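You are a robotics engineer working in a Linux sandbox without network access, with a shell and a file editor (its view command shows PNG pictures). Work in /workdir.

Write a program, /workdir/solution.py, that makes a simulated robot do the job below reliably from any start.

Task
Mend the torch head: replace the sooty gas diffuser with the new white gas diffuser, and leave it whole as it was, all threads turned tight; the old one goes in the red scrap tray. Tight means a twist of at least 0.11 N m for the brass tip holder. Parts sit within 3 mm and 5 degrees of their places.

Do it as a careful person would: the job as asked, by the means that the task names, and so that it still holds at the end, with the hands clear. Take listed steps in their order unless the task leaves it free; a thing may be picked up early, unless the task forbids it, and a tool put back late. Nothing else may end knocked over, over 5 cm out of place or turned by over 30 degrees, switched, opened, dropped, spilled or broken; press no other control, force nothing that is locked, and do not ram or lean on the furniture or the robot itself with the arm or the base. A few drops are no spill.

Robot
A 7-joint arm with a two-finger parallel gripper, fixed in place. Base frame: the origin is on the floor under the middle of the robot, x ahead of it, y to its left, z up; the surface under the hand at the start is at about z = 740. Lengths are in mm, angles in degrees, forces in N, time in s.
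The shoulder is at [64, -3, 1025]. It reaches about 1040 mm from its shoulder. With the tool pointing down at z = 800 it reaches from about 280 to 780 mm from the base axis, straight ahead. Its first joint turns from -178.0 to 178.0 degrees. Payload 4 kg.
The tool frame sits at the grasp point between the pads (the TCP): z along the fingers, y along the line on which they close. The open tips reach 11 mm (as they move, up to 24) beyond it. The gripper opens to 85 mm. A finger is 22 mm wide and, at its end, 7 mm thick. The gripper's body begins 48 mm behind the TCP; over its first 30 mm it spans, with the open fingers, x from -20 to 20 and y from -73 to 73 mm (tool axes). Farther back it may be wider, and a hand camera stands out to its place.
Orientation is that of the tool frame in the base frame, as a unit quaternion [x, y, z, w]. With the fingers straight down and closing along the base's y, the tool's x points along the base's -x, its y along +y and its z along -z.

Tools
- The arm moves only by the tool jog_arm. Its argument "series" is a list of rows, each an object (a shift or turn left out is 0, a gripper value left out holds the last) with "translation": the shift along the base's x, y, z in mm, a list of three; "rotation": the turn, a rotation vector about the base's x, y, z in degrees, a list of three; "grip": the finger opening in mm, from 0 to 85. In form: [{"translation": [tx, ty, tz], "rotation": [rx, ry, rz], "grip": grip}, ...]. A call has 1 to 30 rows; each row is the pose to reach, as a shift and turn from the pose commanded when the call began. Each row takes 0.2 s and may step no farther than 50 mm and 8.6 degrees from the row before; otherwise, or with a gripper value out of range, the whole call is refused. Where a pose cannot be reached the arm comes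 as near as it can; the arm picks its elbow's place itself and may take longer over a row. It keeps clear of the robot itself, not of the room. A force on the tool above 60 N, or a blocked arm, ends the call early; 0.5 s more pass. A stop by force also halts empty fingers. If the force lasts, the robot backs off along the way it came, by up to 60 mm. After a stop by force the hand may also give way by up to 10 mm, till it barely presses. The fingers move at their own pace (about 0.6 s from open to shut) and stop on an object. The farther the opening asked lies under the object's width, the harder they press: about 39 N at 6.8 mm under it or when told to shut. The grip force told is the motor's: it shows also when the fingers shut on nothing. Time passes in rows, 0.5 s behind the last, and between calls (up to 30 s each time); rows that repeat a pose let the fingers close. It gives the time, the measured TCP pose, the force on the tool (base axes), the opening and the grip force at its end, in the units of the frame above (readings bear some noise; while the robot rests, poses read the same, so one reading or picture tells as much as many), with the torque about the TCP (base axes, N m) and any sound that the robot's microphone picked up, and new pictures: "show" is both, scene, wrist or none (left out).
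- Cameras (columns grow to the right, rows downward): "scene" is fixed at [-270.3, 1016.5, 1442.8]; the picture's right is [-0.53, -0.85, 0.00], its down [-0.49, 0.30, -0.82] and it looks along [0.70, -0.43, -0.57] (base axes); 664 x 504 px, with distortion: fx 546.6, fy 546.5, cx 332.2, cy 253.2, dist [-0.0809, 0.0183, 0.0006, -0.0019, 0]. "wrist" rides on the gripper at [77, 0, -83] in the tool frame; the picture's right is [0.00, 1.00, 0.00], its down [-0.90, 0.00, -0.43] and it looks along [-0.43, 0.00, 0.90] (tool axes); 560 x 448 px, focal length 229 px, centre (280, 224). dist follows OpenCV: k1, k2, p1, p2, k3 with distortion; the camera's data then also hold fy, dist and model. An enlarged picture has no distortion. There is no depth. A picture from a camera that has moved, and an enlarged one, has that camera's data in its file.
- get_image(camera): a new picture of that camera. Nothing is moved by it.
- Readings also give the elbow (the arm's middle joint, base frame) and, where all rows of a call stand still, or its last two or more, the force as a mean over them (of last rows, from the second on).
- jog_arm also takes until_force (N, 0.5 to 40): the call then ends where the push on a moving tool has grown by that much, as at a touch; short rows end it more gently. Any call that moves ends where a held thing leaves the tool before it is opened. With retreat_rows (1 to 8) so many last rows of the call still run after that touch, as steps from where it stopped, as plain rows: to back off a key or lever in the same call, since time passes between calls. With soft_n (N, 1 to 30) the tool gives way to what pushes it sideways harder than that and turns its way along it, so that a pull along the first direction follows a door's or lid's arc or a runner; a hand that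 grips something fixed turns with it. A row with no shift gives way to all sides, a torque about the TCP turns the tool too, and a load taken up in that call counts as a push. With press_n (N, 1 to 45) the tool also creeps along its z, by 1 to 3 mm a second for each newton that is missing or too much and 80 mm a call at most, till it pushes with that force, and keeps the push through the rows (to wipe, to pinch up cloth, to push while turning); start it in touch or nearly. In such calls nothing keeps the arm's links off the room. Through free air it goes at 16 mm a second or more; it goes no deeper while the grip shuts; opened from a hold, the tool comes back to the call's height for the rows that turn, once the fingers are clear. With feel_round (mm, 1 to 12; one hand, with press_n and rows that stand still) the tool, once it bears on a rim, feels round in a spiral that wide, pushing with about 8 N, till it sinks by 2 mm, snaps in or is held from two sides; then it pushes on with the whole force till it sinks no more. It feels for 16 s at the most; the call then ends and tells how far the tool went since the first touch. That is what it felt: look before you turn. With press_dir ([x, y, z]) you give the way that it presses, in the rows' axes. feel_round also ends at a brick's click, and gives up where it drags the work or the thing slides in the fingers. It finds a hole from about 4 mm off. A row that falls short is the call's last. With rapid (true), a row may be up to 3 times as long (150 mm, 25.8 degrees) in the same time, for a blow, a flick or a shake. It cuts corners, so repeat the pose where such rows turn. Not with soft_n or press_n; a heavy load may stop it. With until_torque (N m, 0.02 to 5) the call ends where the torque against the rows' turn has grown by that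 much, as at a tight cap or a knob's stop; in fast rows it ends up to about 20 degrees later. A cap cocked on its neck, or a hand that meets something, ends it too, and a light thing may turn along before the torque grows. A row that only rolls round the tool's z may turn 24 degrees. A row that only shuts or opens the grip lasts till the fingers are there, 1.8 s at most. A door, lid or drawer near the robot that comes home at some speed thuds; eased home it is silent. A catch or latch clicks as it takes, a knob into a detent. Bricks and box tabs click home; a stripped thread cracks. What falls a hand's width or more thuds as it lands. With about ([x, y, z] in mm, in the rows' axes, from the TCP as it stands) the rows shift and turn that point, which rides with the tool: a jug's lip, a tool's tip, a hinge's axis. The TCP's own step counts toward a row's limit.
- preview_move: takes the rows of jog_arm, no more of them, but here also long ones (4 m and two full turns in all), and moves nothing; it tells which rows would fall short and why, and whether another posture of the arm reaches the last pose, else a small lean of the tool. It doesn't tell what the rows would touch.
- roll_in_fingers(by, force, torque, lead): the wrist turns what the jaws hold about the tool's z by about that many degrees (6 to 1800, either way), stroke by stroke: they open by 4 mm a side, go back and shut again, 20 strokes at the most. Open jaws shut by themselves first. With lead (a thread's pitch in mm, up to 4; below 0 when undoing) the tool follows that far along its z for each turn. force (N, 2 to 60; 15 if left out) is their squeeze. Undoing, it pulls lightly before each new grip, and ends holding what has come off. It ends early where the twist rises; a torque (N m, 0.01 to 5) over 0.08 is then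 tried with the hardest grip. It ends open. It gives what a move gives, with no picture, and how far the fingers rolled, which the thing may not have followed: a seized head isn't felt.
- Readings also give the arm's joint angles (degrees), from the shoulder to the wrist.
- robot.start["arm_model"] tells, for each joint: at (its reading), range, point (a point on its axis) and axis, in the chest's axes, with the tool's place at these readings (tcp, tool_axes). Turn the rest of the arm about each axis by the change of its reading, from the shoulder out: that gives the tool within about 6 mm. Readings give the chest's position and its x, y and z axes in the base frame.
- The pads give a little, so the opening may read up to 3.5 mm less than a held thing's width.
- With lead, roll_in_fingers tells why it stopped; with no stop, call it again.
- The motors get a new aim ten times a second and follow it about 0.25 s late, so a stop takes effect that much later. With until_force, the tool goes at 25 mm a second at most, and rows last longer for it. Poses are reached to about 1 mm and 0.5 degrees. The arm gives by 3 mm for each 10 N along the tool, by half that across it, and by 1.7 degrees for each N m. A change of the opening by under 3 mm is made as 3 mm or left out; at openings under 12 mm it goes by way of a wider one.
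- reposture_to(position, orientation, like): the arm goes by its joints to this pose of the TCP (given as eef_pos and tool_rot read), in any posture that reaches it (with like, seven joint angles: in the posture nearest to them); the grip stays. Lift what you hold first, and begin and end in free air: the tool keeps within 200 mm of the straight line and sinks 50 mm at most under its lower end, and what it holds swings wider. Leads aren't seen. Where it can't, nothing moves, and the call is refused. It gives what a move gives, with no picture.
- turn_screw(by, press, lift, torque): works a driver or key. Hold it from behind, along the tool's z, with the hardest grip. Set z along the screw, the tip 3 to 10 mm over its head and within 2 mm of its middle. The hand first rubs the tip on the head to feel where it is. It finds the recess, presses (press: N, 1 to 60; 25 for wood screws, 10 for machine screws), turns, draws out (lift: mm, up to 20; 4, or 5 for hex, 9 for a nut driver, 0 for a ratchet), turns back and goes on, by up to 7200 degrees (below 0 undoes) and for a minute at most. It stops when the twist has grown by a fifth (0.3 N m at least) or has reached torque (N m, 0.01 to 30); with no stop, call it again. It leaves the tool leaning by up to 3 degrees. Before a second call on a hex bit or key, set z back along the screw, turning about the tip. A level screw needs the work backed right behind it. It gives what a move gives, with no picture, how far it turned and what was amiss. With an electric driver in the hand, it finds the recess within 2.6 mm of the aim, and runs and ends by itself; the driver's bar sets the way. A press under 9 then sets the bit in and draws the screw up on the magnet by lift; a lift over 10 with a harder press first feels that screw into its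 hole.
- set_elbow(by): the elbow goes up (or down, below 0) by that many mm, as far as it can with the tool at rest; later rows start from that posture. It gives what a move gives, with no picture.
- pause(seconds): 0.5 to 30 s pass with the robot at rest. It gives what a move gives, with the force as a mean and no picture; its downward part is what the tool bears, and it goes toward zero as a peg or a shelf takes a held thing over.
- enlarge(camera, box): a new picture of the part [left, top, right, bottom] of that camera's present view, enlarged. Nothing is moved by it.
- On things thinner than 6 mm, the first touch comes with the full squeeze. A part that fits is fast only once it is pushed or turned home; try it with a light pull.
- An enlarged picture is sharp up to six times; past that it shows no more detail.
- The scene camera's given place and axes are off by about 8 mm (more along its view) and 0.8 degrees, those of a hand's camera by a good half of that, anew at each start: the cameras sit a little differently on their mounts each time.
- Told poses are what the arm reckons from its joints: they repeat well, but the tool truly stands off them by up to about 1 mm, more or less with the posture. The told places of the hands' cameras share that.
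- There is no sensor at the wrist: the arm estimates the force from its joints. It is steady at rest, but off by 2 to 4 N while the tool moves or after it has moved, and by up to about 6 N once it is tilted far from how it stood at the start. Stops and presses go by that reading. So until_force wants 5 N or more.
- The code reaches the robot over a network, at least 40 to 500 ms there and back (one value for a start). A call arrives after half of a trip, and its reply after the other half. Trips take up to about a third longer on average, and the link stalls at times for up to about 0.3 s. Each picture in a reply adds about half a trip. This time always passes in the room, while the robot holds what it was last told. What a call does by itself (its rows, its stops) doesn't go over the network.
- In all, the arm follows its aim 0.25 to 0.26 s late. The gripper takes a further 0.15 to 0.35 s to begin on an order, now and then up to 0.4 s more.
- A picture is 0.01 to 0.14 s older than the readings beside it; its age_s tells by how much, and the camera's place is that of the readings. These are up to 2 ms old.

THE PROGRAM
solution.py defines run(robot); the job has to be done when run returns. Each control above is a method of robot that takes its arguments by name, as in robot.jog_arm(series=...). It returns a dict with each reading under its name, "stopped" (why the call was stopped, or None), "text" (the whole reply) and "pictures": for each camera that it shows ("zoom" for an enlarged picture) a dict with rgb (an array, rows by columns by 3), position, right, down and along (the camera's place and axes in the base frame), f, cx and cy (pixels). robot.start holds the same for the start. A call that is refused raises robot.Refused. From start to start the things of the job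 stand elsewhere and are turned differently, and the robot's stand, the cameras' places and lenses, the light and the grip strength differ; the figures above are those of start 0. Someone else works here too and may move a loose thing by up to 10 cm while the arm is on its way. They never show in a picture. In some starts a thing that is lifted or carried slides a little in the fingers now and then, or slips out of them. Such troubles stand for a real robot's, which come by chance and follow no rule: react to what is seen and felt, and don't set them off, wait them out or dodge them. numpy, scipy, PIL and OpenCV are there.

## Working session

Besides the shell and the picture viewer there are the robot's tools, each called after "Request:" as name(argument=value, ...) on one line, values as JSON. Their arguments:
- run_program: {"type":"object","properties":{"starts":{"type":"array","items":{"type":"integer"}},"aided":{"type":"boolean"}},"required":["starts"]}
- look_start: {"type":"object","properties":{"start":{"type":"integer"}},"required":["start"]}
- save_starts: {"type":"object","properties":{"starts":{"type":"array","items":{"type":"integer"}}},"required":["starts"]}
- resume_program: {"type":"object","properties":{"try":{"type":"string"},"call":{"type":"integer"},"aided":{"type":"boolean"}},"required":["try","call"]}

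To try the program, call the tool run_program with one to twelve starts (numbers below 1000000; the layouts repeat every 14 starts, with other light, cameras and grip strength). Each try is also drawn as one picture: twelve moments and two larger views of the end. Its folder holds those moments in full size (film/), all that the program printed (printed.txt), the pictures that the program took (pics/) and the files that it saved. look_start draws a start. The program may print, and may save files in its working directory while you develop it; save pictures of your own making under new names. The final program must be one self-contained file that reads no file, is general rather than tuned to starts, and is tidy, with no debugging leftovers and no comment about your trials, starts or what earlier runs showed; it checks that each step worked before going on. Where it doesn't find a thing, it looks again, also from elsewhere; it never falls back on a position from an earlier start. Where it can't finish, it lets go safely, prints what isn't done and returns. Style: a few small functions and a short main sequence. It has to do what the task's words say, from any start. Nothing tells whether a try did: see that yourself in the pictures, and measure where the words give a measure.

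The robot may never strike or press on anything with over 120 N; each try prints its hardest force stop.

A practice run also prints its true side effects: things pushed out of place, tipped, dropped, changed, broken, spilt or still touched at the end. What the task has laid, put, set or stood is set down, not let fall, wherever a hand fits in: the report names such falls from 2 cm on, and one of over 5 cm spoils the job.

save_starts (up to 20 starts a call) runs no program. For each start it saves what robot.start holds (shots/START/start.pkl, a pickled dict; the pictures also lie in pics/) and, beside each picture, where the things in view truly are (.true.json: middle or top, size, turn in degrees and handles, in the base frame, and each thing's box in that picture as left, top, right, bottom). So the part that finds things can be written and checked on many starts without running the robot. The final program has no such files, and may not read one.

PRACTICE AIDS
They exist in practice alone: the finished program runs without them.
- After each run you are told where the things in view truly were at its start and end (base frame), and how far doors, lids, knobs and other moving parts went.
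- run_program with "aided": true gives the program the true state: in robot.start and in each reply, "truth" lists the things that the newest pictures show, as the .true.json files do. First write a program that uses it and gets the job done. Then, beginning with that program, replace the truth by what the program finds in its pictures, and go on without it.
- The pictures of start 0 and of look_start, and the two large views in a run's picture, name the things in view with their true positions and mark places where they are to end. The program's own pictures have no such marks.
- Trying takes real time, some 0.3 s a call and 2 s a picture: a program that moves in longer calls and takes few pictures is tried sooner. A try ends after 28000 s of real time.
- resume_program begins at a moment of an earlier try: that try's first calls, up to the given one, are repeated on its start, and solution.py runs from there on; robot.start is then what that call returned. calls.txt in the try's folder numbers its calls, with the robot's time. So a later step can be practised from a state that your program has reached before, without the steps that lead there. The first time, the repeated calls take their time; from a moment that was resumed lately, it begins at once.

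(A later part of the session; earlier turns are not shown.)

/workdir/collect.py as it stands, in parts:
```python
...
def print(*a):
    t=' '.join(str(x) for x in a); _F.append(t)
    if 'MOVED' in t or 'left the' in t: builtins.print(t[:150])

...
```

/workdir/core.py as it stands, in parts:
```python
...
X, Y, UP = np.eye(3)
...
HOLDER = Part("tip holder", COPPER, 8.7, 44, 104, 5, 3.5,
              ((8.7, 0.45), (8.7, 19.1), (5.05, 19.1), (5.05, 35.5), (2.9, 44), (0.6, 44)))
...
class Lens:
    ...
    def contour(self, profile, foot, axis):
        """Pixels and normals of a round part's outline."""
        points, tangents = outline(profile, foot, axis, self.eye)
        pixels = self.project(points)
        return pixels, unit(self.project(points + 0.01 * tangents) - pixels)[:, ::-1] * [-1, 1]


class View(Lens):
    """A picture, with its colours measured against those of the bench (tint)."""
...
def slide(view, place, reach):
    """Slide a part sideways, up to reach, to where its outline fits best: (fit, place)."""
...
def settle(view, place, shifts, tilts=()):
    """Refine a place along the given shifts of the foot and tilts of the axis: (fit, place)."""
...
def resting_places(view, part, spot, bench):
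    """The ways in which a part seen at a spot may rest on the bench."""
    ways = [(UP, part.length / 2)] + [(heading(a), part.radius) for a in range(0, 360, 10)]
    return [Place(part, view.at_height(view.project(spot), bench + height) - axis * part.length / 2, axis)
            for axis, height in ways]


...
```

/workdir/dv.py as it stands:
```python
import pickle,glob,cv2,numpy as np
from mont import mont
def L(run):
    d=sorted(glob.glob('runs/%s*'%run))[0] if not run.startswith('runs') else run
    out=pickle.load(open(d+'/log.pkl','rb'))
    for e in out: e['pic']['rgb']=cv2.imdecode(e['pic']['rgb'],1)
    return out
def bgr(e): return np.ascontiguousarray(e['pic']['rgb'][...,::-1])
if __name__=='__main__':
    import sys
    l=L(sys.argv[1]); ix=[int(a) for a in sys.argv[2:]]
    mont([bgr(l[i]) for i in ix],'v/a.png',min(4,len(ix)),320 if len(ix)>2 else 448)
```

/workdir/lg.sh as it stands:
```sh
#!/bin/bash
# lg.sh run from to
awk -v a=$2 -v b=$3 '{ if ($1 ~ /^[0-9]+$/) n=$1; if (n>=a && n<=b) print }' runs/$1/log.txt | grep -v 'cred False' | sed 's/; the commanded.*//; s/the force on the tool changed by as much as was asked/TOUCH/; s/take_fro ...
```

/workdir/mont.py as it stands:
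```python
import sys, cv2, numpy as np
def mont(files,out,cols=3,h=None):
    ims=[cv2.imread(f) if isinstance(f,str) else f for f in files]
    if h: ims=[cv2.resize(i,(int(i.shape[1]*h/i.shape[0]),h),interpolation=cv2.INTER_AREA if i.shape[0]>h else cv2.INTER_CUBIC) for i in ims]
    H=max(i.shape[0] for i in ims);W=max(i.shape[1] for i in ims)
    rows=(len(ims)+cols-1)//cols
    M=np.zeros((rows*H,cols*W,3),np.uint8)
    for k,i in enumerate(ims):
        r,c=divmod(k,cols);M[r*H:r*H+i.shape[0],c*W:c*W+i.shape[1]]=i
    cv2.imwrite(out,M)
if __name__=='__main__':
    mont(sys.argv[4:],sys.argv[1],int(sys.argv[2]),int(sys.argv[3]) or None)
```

```bash
cd /workdir && ./lg.sh 021_start11 50 170 200
```

```text
 50 locate/search/zoom enlarge pic 23
     cred True fit 0.60 col 0.27 nozzle [ 595.3 -194.2  778.7] ax [0. 0. 1.] err [ 0.3  0.8 -1.3] tilt 0
  LOCATE 50 nozzle [ 595.7 -194.4  781. ] ax [0. 0. 1.] err [0.7 0.6 1. ] tilt 0
 51   81.3   86 locate/inspect_torch/travel/move 5 [535.2, -74.4, 942.1] yaw -9 lean -0 F [1.2, -0.5, -0.5] w 41.1 J [27, 40, 63, 90, -36, 74, 32] 
 52 locate/inspect_torch/zoom enlarge pic 24
     cred True fit 0.57 col 0.77 tip holder [535.5 -74.3 867.2] ax [0. 0. 1.] err [0.5 0.7 1.2] tilt 0
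  LOCATE 52 tip holder [535.5 -74.3 867.2] ax [0. 0. 1.] err [0.5 0.7 1.2] tilt 0
 53   83.1   88 tft/travel/move 2 [535.7, -74.4, 933.4] yaw -9 lean -0 F [0.0, 0.6, -0.6] w 41.1 J [27, 40, 62, 91, -37, 72, 32] 
 54   84.4   90 tft/grip 1 [535.7, -74.7, 932.6] yaw -9 lean -0 F [0.3, 0.7, -0.2] w 31.3 J [27, 40, 62, 91, -37, 72, 32] 
 55   87.5   92 tft/shift 2 [535.5, -74.1, 872.7] yaw -9 lean -0 F [-0.4, -0.6, 0.6] w 31.3 J [26, 45, 59, 96, -42, 65, 36] 
 56  162.9  164 tft/<genexpr>/roll 0 [535.3, -74.3, 876.4] yaw -159 lean -0 F [-1.2, 1.1, -0.7] w 25.8 J [-42, 46, -57, 93, 42, 64, 175] ['fingers rolled: -930.0', 'strokes: 6']
 57  212.3  218 tft/<genexpr>/roll 0 [534.8, -74.7, 883.5] yaw -159 lean 0 F [1.2, -0.5, -1.5] w 17.3 J [-43, 49, -62, 92, 45, 68, 172] ['fingers rolled: -540.0', 'strokes: 4', 'stopped: it has come o
 58  213.2  220 tft/close_on/grip 1 [534.8, -74.7, 883.7] yaw -159 lean 0 F [1.1, -0.6, -1.5] w 17.3 J [-43, 48, -62, 92, 45, 68, 172] 
 59  214.7  223 tft/close_on/shift 4 [534.9, -74.7, 895.8] yaw -159 lean 0 F [-1.5, 0.2, -2.0] w 17.3 J [-45, 50, -66, 91, 47, 71, 171] 
   spot [ 475. -195.  768.] 320
 60  215.7  224 park/travel/rise/shift 1 [534.8, -75.0, 901.0] yaw -159 lean 0 F [0.1, -1.4, -1.3] w 17.3 J [-45, 49, -67, 90, 47, 72, 171] 
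 61  218.6  227 travel/rise/shift 0 [550.3, -86.2, 904.6] yaw 156 lean 0 F [-0.5, 1.1, -1.9] w 0.0 J [-41, 45, -55, 87, 39, 69, 135] 
  SLIP at call 61 [550.3, -86.2, 904.6] 0.0
 62  222.3  229 <module> 0 [550.3, -86.2, 904.6] yaw 156 lean 0 F [-0.4, 1.2, -1.9] w 0.0 J [-41, 45, -55, 87, 39, 69, 135] 
 63  227.3  233 locate/inspect_torch/travel/move 22 [536.5, -74.5, 940.3] yaw -1 lean -0 F [0.5, -0.9, -2.6] w 0.0 J [-20, 30, -17, 88, 9, 64, 0] 
 64  228.4  235 locate/inspect_torch/travel/move 2 [534.9, -74.5, 942.1] yaw -9 lean 0 F [1.2, -0.7, -1.1] w 0.0 J [-18, 29, -15, 88, 8, 63, -7] 
 65 locate/inspect_torch/zoom enlarge pic 25
 66  231.9  238 locate/inspect_torch/travel/move 11 [535.0, -74.8, 941.6] yaw 61 lean 0 F [-1.0, 0.1, -2.0] w 0.0 J [-30, 33, -33, 88, 19, 65, 54] 
 67 locate/inspect_torch/zoom enlarge pic 26
 68  235.5  242 search/survey/travel/move 11 [535.6, -82.7, 1041.0] yaw -10 lean -0 F [-0.8, -0.8, 0.1] w 0.0 J [-20, 26, -16, 75, 7, 80, -6] 
 70 locate/search/zoom enlarge pic 28
     cred True fit 0.43 col 0.24 tip holder [573.1 -84.7 734.5] ax [-1.    0.01  0.  ] err [  5.1  12.3 -33.5] tilt 148
 71 locate/search/zoom enlarge pic 29
 72 locate/search/zoom enlarge pic 30
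 73 locate/search/zoom enlarge pic 31
 75  241.7  252 search/survey/travel/move 5 [586.1, -221.1, 1041.0] yaw -23 lean 5 F [-0.8, 3.6, -1.2] w 0.0 J [-29, 34, -12, 61, 7, 81, -4] 
 77 locate/search/zoom enlarge pic 34
 78 locate/search/zoom enlarge pic 35
 79 locate/search/zoom enlarge pic 36
 80 locate/search/zoom enlarge pic 37
 81  248.6  261 search/survey/travel/move 11 [346.4, 87.0, 1041.3] yaw 17 lean -0 F [1.0, -1.6, -1.5] w 0.0 J [-13, 1, -30, 107, 0, 72, 0] 
 83  251.4  263 search/survey/travel/move 9 [179.9, 343.9, 1041.0] yaw 71 lean -0 F [0.5, -0.5, -0.6] w 0.0 J [26, 16, -58, 97, 14, 75, -15] 
 85 locate/search/zoom enlarge pic 40
 86  256.1  268 search/survey/travel/move 14 [558.2, 39.1, 1040.6] yaw 5 lean -0 F [-3.0, 1.1, -1.1] w 0.0 J [-12, 30, -29, 72, 14, 82, -10] 
 88 locate/search/zoom enlarge pic 42
     cred True fit 0.42 col 0.30 tip holder [ 571.6 -100.5  745.6] ax [-1.   -0.03  0.  ] err [  3.6  -3.5 -22.4] tilt 148
  LOCATE 88 tip holder [572.3 -99.  749.7] ax [-1.   -0.03  0.  ] err [  4.3  -2.  -18.3] tilt 148
 89  259.1  272 locate/inspect_torch/travel/move 6 [535.6, -74.2, 909.2] yaw -9 lean 0 F [-0.1, 1.1, 0.2] w 0.0 J [-24, 33, -24, 91, 15, 59, -13] 
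 90 locate/inspect_torch/zoom enlarge pic 43
     cred True fit 0.60 col 0.63 sooty diffuser [535.3 -74.3 833.3] ax [-0.01  0.01  1.  ] err [0.3 0.7 0.3] tilt 0
  LOCATE 90 sooty diffuser [535.3 -74.3 833.3] ax [-0.01  0.01  1.  ] err [0.3 0.7 0.3] tilt 0
   tray (array([ 537.05670166, -392.02539062,  744.95793135]), 89.73641967773438)
 91  260.9  274 tft/travel/move 2 [535.1, -73.9, 898.3] yaw -9 lean -0 F [1.1, 0.4, -0.6] w 0.0 J [-24, 34, -24, 92, 15, 57, -13] 
 92  262.4  275 tft/grip 1 [535.1, -73.9, 898.4] yaw -9 lean -0 F [1.2, 0.4, -0.5] w 34.0 J [-24, 34, -24, 92, 15, 57, -13] 
 93  265.0  277 tft/shift 2 [535.6, -74.2, 849.8] yaw -9 lean -0 F [0.0, 1.5, 1.3] w 34.0 J [-23, 38, -22, 95, 17, 50, -14] 
 94  266.3  278 tft/close_on/grip 1 [535.5, -74.4, 849.6] yaw -9 lean -0 F [-0.4, 0.2, 1.5] w 19.0 J [-23, 38, -22, 95, 17, 50, -14] 
 95  267.8  280 tft/close_on/shift 4 [535.9, -74.3, 862.5] yaw -9 lean 0 F [-0.9, 0.3, -2.2] w 19.0 J [-23, 37, -22, 94, 16, 52, -14] 
 96  268.8  282 scrap/travel/rise/shift 2 [535.3, -74.5, 901.6] yaw -9 lean -0 F [0.7, -0.3, -0.6] w 19.0 J [-24, 34, -23, 91, 14, 58, -12] 
 97  271.4  285 scrap/travel/move 9 [537.0, -392.1, 901.5] yaw -0 lean 0 F [0.1, 0.3, -1.7] w 19.0 J [-49, 51, -23, 57, 18, 75, 29] 
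   tray (array([ 536.99420166, -404.30245972,  744.95793135]), 89.42333984375)
 99  272.9  288 scrap/travel/move 2 [537.3, -403.2, 902.0] yaw -0 lean -0 F [-0.8, -0.5, -1.0] w 19.0 J [-49, 52, -23, 55, 19, 76, 30] 
   tray (array([ 538.05883789, -404.04187012,  744.95793135]), 89.40096282958984)
101  278.2  295 scrap/lower/shift 3 [537.6, -403.6, 792.7] yaw -0 lean -0 F [0.7, 1.1, 2.6] w 19.0 J [-49, 59, -20, 62, 20, 63, 28] 
102  281.1  300 scrap/lower/shift 14 [538.1, -404.2, 771.5] yaw -0 lean -0 F [0.2, 0.0, 2.0] w 19.0 J [-50, 61, -21, 62, 22, 61, 27] ['stopped in row 11: TOUCH
103  282.4  300 scrap/release/grip 1 [538.1, -404.2, 771.5] yaw -0 lean -0 F [0.3, -0.1, 1.7] w 34.0 J [-50, 61, -21, 62, 22, 61, 27] 
104  284.4  302 scrap/release/rise/shift 7 [537.6, -403.3, 897.8] yaw -0 lean -0 F [0.9, 0.2, -2.8] w 34.0 J [-49, 52, -22, 55, 18, 76, 30] 
105  286.5  303 search/survey/travel/move 7 [495.1, -368.4, 1040.8] yaw -40 lean 8 F [0.9, -0.1, -0.2] w 34.0 J [-50, 32, -17, 66, 10, 76, -6] 
107 locate/search/zoom enlarge pic 47
     cred True fit 0.51 col 0.79 sooty diffuser [ 537.5 -403.2  746.8] ax [0. 0. 1.] err [ 0.5  1.8 -8.2] tilt 0
  LOCATE 107 sooty diffuser [ 537.6 -403.3  752. ] ax [0. 0. 1.] err [ 0.6  1.7 -3. ] tilt 0
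   tray (array([ 536.5213623 , -404.87704468,  744.95793135]), 89.90240478515625)
108  290.4  308 search/survey/travel/move 10 [423.5, -28.5, 1041.2] yaw -4 lean -0 F [-1.8, -1.7, -0.1] w 34.0 J [-32, 11, -33, 97, 7, 74, -7] 
110 locate/search/zoom enlarge pic 49
     cred True fit 0.69 col 0.44 white diffuser [438.1 -29.5 751.4] ax [0. 0. 1.] err [0.1 1.5 0.4] tilt 0
  LOCATE 110 white diffuser [438.2 -29.5 752. ] ax [0. 0. 1.] err [0.2 1.5 1. ] tilt 0
   grasp [438. -29. 769.] [30, 0, 0, 0, 28]
111  293.1  311 tfb/grip 1 [423.7, -29.3, 1041.2] yaw -5 lean -0 F [-1.8, -1.8, 0.0] w 59.8 J [-32, 11, -33, 97, 7, 74, -7] 
112  295.0  313 tfb/travel/move 6 [438.3, -29.2, 897.4] yaw 30 lean 0 F [-1.9, 0.7, -0.3] w 59.8 J [-32, 25, -37, 111, 20, 50, 15] 
113  298.2  315 tfb/shift 2 [438.2, -29.4, 835.1] yaw 30 lean 0 F [-0.9, 1.8, 1.9] w 59.8 J [-28, 32, -32, 116, 26, 40, 10] 
114 tfb/zoom enlarge pic 50
     cred True fit 0.69 col 0.52 white diffuser [437.8 -30.4 751. ] ax [0. 0. 1.] err [-0.2  0.6  0. ] tilt 0
115  300.0  317 tfb/grip 1 [438.1, -29.5, 835.2] yaw 30 lean 0 F [-0.9, 1.9, 1.8] w 34.0 J [-28, 32, -32, 116, 26, 40, 10] 
116  301.1  317 tfb/move 2 [437.5, -30.2, 833.5] yaw 30 lean 0 F [0.2, 1.7, 1.1] w 34.0 J [-28, 32, -32, 116, 26, 39, 10] 
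117  304.3  319 tfb/shift 13 [438.3, -29.9, 768.9] yaw 30 lean 0 F [-2.0, 0.7, -0.7] w 34.0 J [-22, 39, -24, 118, 32, 29, 4] 
118  305.6  321 tfb/close_on/grip 1 [438.4, -30.0, 769.1] yaw 30 lean 0 F [-1.9, 0.6, -0.6] w 18.7 J [-22, 39, -24, 118, 32, 29, 4] 
119  307.1  322 tfb/close_on/shift 4 [439.1, -29.9, 781.2] yaw 30 lean 0 F [-1.1, 0.7, -1.7] w 18.7 J [-23, 38, -25, 118, 31, 31, 5] 
120  309.2  325 feel_on/travel/rise/shift 7 [438.4, -30.2, 902.2] yaw 30 lean 0 F [0.5, -0.1, -1.0] w 18.7 J [-32, 25, -37, 110, 19, 51, 16] 
121  311.1  328 feel_on/travel/move 6 [536.0, -74.3, 901.2] yaw -9 lean -0 F [-0.8, 0.4, -0.3] w 18.7 J [-24, 34, -23, 91, 15, 58, -13] 
122  314.9  334 slip_on/feel_on/shift 17 [535.4, -74.3, 851.2] yaw -9 lean -0 F [0.7, 1.1, 2.0] w 18.7 J [-23, 38, -22, 95, 18, 51, -15] ['stopped in row 15: TOUCH
   feel_on True
123  316.1  335 slip_on/release/grip 1 [535.4, -74.2, 851.1] yaw -9 lean -0 F [0.8, 1.8, 1.3] w 34.0 J [-23, 38, -22, 95, 18, 51, -15] 
124  317.4  336 slip_on/release/rise/shift 3 [535.7, -74.6, 898.3] yaw -9 lean -0 F [-0.4, 0.3, -3.5] w 34.0 J [-24, 34, -24, 91, 16, 58, -13] 
125  318.5  336 locate/inspect_torch/travel/move 2 [535.5, -74.1, 908.8] yaw -9 lean -0 F [-0.5, 0.8, -3.3] w 34.0 J [-24, 33, -24, 91, 15, 59, -13] 
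126 locate/inspect_torch/zoom enlarge pic 51
     cred True fit 0.65 col 0.32 white diffuser [535.4 -74.1 834.1] ax [-0.    0.02  1.  ] err [0.4 0.9 1.1] tilt 0
  LOCATE 126 white diffuser [535.4 -74.1 834.1] ax [-0.    0.02  1.  ] err [0.4 0.9 1.1] tilt 0
127  320.9  338 search/survey/travel/move 5 [557.1, -95.9, 1040.8] yaw -11 lean 0 F [-1.4, -0.7, -1.3] w 34.0 J [-25, 30, -24, 70, 11, 82, -8] 
129 locate/search/zoom enlarge pic 53
130 locate/search/zoom enlarge pic 54
131 locate/search/zoom enlarge pic 55
     cred True fit 0.44 col 0.21 tip holder [507.9 -53.3 746.5] ax [-0.38 -0.92  0.  ] err [-60.1  43.7 -21.5] tilt 148
  LOCATE 131 tip holder [509.  -53.8 749.7] ax [-0.38 -0.92  0.  ] err [-59.   43.2 -18.3] tilt 148
   grasp [520. -29. 768.] [-113, 45, 45, -35, 27]
132  325.4  345 tfb/grip 1 [557.2, -95.7, 1040.8] yaw -11 lean 0 F [-1.5, -0.5, -1.2] w 59.8 J [-25, 30, -24, 70, 11, 82, -8] 
133  329.3  348 tfb/travel/move 16 [537.4, 13.7, 897.7] yaw -113 lean 45 F [-0.3, 1.0, 0.0] w 59.8 J [32, 54, 22, 70, 17, 88, -131] 
134  333.4  351 tfb/shift 3 [536.9, 13.2, 814.1] yaw -113 lean 45 F [-0.1, 0.0, -0.3] w 59.8 J [32, 61, 22, 72, 15, 80, -135] 
135 tfb/zoom enlarge pic 56
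136  335.6  353 survey/travel/rise/shift 5 [537.1, 13.8, 898.7] yaw -113 lean 45 F [-0.7, -0.6, -1.5] w 59.8 J [32, 53, 22, 70, 17, 88, -131] 
137  339.5  356 search/survey/travel/move 16 [494.3, -52.1, 1040.4] yaw -7 lean 0 F [-0.8, 2.0, -0.5] w 59.8 J [-23, 20, -23, 85, 8, 76, -7] 
139 locate/search/zoom enlarge pic 58
     cred True fit 0.48 col 0.88 tip holder [567.7 -86.5 762.5] ax [0. 0. 1.] err [-0.3 10.5 -5.5] tilt 148
     cred True fit 0.56 col 0.27 tip holder [578.5 -90.2 735.8] ax [-1.    0.02  0.  ] err [ 10.5   6.8 -32.2] tilt 148
     cred True fit 0.48 col 0.26 tip holder [579.1 -89.3 740.5] ax [-0.99  0.13  0.  ] err [ 11.1   7.7 -27.5] tilt 148
  LOCATE 139 tip holder [567.7 -86.5 763. ] ax [0. 0. 1.] err [-0.3 10.5 -5. ] tilt 148
   grasp [563. -85. 770.] [345, 20, 20, 0, 29]
140  341.8  359 tfb/grip 1 [494.3, -52.1, 1040.3] yaw -7 lean 0 F [-0.8, 2.0, -0.6] w 59.8 J [-23, 20, -23, 85, 8, 76, -7] 
141  343.5  361 tfb/travel/move 5 [541.0, -79.4, 898.0] yaw -15 lean 20 F [0.7, 0.1, -0.2] w 59.8 J [-27, 25, -26, 112, 30, 28, -35] 
142  346.8  363 tfb/shift 2 [540.9, -79.0, 831.5] yaw -15 lean 20 F [-1.1, 1.3, 0.2] w 59.8 J [-18, 32, -14, 116, 38, 16, -43] 
143 tfb/zoom enlarge pic 59
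144  348.8  365 inspect_torch/travel/rise/shift 4 [541.0, -79.2, 897.9] yaw -15 lean 20 F [0.4, 1.2, -2.7] w 59.8 J [-27, 25, -26, 112, 31, 29, -35] 
145  350.3  366 locate/inspect_torch/travel/move 4 [535.5, -74.3, 942.0] yaw -9 lean 0 F [-0.6, 0.5, -2.9] w 59.8 J [-25, 31, -24, 88, 13, 64, -11] 
146 locate/inspect_torch/zoom enlarge pic 60
147  353.8  369 locate/inspect_torch/travel/move 11 [535.4, -74.7, 941.5] yaw 61 lean -0 F [-0.4, 0.2, -0.9] w 59.8 J [-34, 35, -42, 88, 25, 67, 49] 
148 locate/inspect_torch/zoom enlarge pic 61
149  357.5  372 search/survey/travel/move 11 [553.0, -83.8, 1041.3] yaw -10 lean 0 F [1.8, -0.6, -1.4] w 59.8 J [-24, 29, -24, 72, 11, 81, -9] 
151 locate/search/zoom enlarge pic 63
152 locate/search/zoom enlarge pic 64
153 locate/search/zoom enlarge pic 65
     cred True fit 0.44 col 0.24 tip holder [507.6 -56.7 746.3] ax [-0.26 -0.96  0.  ] err [-60.4  40.3 -21.7] tilt 148
  LOCATE 153 tip holder [508.7 -57.  749.7] ax [-0.26 -0.96  0.  ] err [-59.3  40.  -18.3] tilt 148
   grasp [516. -31. 768.] [-105, 45, 45, -35, 27]
154  361.5  379 tfb/grip 1 [553.1, -83.9, 1041.6] yaw -10 lean 0 F [1.8, -0.9, -1.3] w 59.8 J [-24, 29, -24, 72, 12, 81, -9] 
155  365.2  380 tfb/travel/move 15 [527.9, 14.1, 897.3] yaw -105 lean 45 F [-1.3, 1.8, 0.9] w 59.8 J [34, 50, 20, 78, 22, 81, -131] 
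156  369.3  383 tfb/shift 3 [528.2, 12.8, 813.7] yaw -105 lean 45 F [1.1, -0.5, 0.6] w 59.8 J [34, 57, 20, 80, 20, 73, -134] 
157 tfb/zoom enlarge pic 66
158  371.4  385 survey/travel/rise/shift 5 [528.0, 13.1, 899.1] yaw -105 lean 45 F [-2.1, 1.4, -2.2] w 59.8 J [34, 49, 20, 78, 22, 81, -130] 
159  375.2  388 search/survey/travel/move 15 [493.4, -55.3, 1040.1] yaw -7 lean 0 F [0.3, 0.6, -0.3] w 59.8 J [-24, 20, -24, 85, 8, 76, -8] 
161 locate/search/zoom enlarge pic 68
     cred True fit 0.43 col 0.87 tip holder [567.  -87.5 750.8] ax [0. 0. 1.] err [ -1.    9.5 -17.2] tilt 148
     cred True fit 0.55 col 0.27 tip holder [578.6 -89.7 735.4] ax [-1.    0.02  0.  ] err [ 10.6   7.3 -32.6] tilt 148
     cred True fit 0.50 col 0.26 tip holder [579.1 -88.5 737. ] ax [-0.99  0.1   0.  ] err [ 11.1   8.5 -31. ] tilt 148
162 locate/search/zoom enlarge pic 69
     cred True fit 0.46 col 0.73 tip holder [522.4 -75.8 761.9] ax [0. 0. 1.] err [-45.6  21.2  -6.1] tilt 148
  LOCATE 162 tip holder [522.5 -75.7 763. ] ax [0. 0. 1.] err [-45.5  21.3  -5. ] tilt 148
   grasp [520. -65. 768.] [285, 50, 50, 0, 27]
163  378.4  393 tfb/grip 1 [493.5, -55.1, 1040.4] yaw -7 lean 0 F [0.5, 0.5, 0.0] w 59.8 J [-24, 20, -24, 85, 8, 76, -8] 
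164  381.9  395 tfb/travel/move 12 [507.0, -16.8, 898.0] yaw -75 lean 50 F [1.7, 0.4, 2.7] w 59.8 J [44, 40, 23, 107, 44, 55, -132] 
165  386.1  398 tfb/shift 3 [507.0, -16.1, 810.1] yaw -75 lean 50 F [-0.4, 0.7, 0.7] w 59.8 J [45, 51, 24, 108, 45, 45, -140] 
166 tfb/zoom enlarge pic 70
167  388.2  400 inspect_torch/travel/rise/shift 5 [507.0, -16.8, 898.3] yaw -75 lean 50 F [1.1, 2.2, -0.3] w 59.8 J [44, 39, 23, 107, 44, 55, -131] 
168  391.6  402 locate/inspect_torch/travel/move 12 [535.3, -73.5, 941.9] yaw -9 lean -0 F [-1.7, 0.0, 0.2] w 59.8 J [-29, 32, -32, 88, 18, 65, -16] 
169 locate/inspect_torch/zoom enlarge pic 71
170  395.2  405 locate/inspect_torch/travel/move 11 [535.0, -74.8, 940.9] yaw 61 lean 0 F [-1.2, 0.4, -1.8] w 59.8 J [-39, 38, -50, 87, 30, 69, 45] 
```

```bash
cd /workdir && python3 dv.py 021_start11 26 27 41 42 57 58 59 69; ls runs/021_start11; python3 - <<'E'
from dv import *
l=L('021_start11')
for t in l[57]['truth']: print(t)
E
```

```text
calls.txt
film
film.png
log.pkl
log.txt
pics
printed.txt
solution.py
{'name': 'white gas diffuser', 'centre': [535.0, -75.0, 833.0], 'size': [20.0, 20.0, 22.0], 'yaw': -144.0, 'tilt': 0, 'foot_top_z': [822.0, 844.0]}
{'name': 'brass tip holder', 'centre': [568.0, -97.0, 768.0], 'size': [18.0, 18.0, 44.0], 'yaw': 140.0, 'tilt': 148, 'foot_top_z': [743.0, 793.0]}
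{'name': 'copper gas nozzle', 'centre': [595.0, -195.0, 780.0], 'size': [28.0, 28.0, 80.0], 'yaw': -8.0, 'tilt': 0, 'foot_top_z': [740.0, 820.0]}
{'name': 'sooty gas diffuser', 'centre': [537.0, -405.0, 755.0], 'size': [20.0, 20.0, 22.0], 'yaw': 11.0, 'tilt': 0, 'foot_top_z': [744.0, 766.0]}
{'name': 'red scrap tray', 'top': [535.0, -405.0, 743.0], 'size': [100.0, 76.0], 'yaw': -90.0}
{'name': 'peg block', 'centre': [535.0, 205.0, 753.0], 'size': [150.0, 56.0, 26.0], 'yaw': 90.0, 'tilt': 0, 'foot_top_z': [740.0, 766.0]}
```

View /workdir/v/a.png

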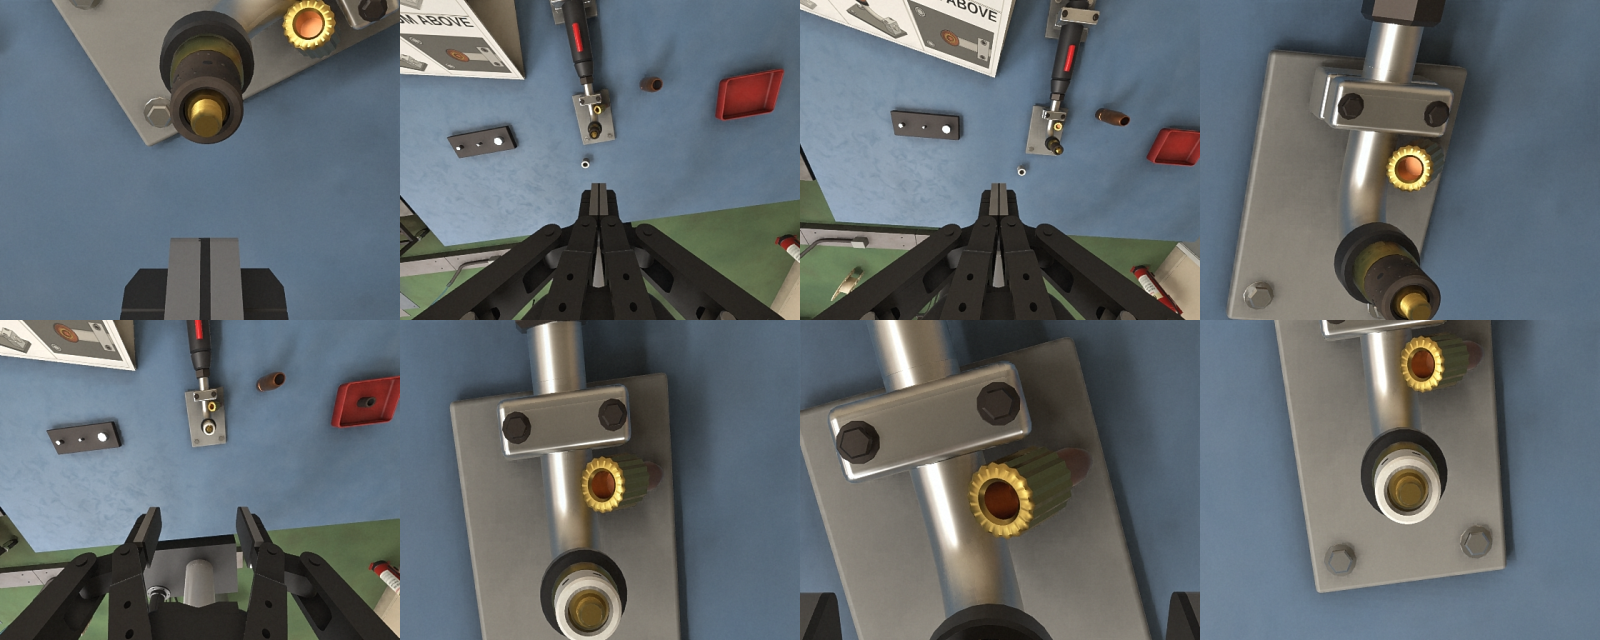

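```bash
cd /workdir && cat > ov.py <<'E'
import sys; from dv import *; import core; from core import *
NAMES = {'nozzle': 'copper gas nozzle', 'tip holder': 'brass tip holder', 'white diffuser': 'white gas diffuser', 'sooty diffuser': 'sooty gas diffuser'}
def truth_place(e,part):
    for t in e['truth'] or []:
        if t['name']==NAMES[part.name]: return t
def draw(img,view,place,col=(0,255,0)):
    px,_=view.contour(place.part.profile,place.foot,place.axis)
    for p in px: cv2.circle(img,tuple(np.round(p*8).astype(int)),8,col,-1,cv2.LINE_AA,3)
    return img
def V(e): return View(e['pic'],e['mount'],e['tint'])
E
python3 - <<'E'
from ov import *
ims=[]
for run,ix in (('021_start2',[41,42]),('021_start7',[62,63,66])):
    l=L(run)
    for i in ix:
        e=l[i]; v=V(e); print(run,i,e['who'],e['cam'],truth_place(e,HOLDER))
        t=truth_place(e,HOLDER)
        if not t or e['cam']!='zoom': continue
        c=np.array(t['centre'])
        best=sorted((slide(v,g,6) for g in resting_places(v,HOLDER,c,e['bench'])),key=lambda s:-s[0])[0]
        f,p=settle(v,best[1],[X,Y,UP],[np.cross(UP,best[1].axis)/22])
        print(f,p.middle,p.axis)
        ims.append(bgr(e)); ims.append(draw(bgr(e).copy(),v,p))
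mont(ims,'v/a.png',4,400)
E
```

```text
021_start2 41 ['bring', 'w', 'locate', 'search', 'zoom', 'call'] zoom {'name': 'brass tip holder', 'centre': [471.0, -320.0, 748.0], 'size': [18.0, 18.0, 44.0], 'yaw': -110.0, 'tilt': 90, 'foot_top_z': [738.0, 759.0]}
0.4802566599140386 [ 471.38494368 -320.37461156  749.6909067 ] [-0.94195494  0.33573931  0.        ]
021_start2 42 ['run', '<lambda>', 'bring', 'take_from_bench', 'zoom', 'call'] zoom {'name': 'brass tip holder', 'centre': [471.0, -320.0, 748.0], 'size': [18.0, 18.0, 44.0], 'yaw': -110.0, 'tilt': 90, 'foot_top_z': [738.0, 759.0]}
0.3956662183588002 [ 471.43637835 -320.52038093  748.31983596] [-0.94007287  0.34097359  0.        ]
021_start7 62 ['bring', 'w', 'locate', 'search', 'zoom', 'call'] zoom {'name': 'brass tip holder', 'centre': [469.0, 307.0, 749.0], 'size': [18.0, 18.0, 44.0], 'yaw': 150.0, 'tilt': 90, 'foot_top_z': [737.0, 761.0]}
0.4503693680635163 [468.24480821 307.06560339 750.11422015] [-0.50027723 -0.86586528  0.        ]
021_start7 63 ['run', '<lambda>', 'bring', 'take_from_bench', 'zoom', 'call'] zoom {'name': 'brass tip holder', 'centre': [469.0, 307.0, 749.0], 'size': [18.0, 18.0, 44.0], 'yaw': 150.0, 'tilt': 90, 'foot_top_z': [737.0, 761.0]}
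0.41168196153025466 [468.2290438  306.84467897 748.2098423 ] [-0.49266455 -0.87021931  0.        ]
021_start7 66 ['run', '<lambda>', 'bring', 'take_from_bench', 'zoom', 'call'] zoom {'name': 'brass tip holder', 'centre': [469.0, 307.0, 749.0], 'size': [18.0, 18.0, 44.0], 'yaw': 150.0, 'tilt': 90, 'foot_top_z': [737.0, 761.0]}
0.4076666025087591 [468.28135141 306.96944675 748.58327563] [-0.49291856 -0.87007545  0.        ]
```

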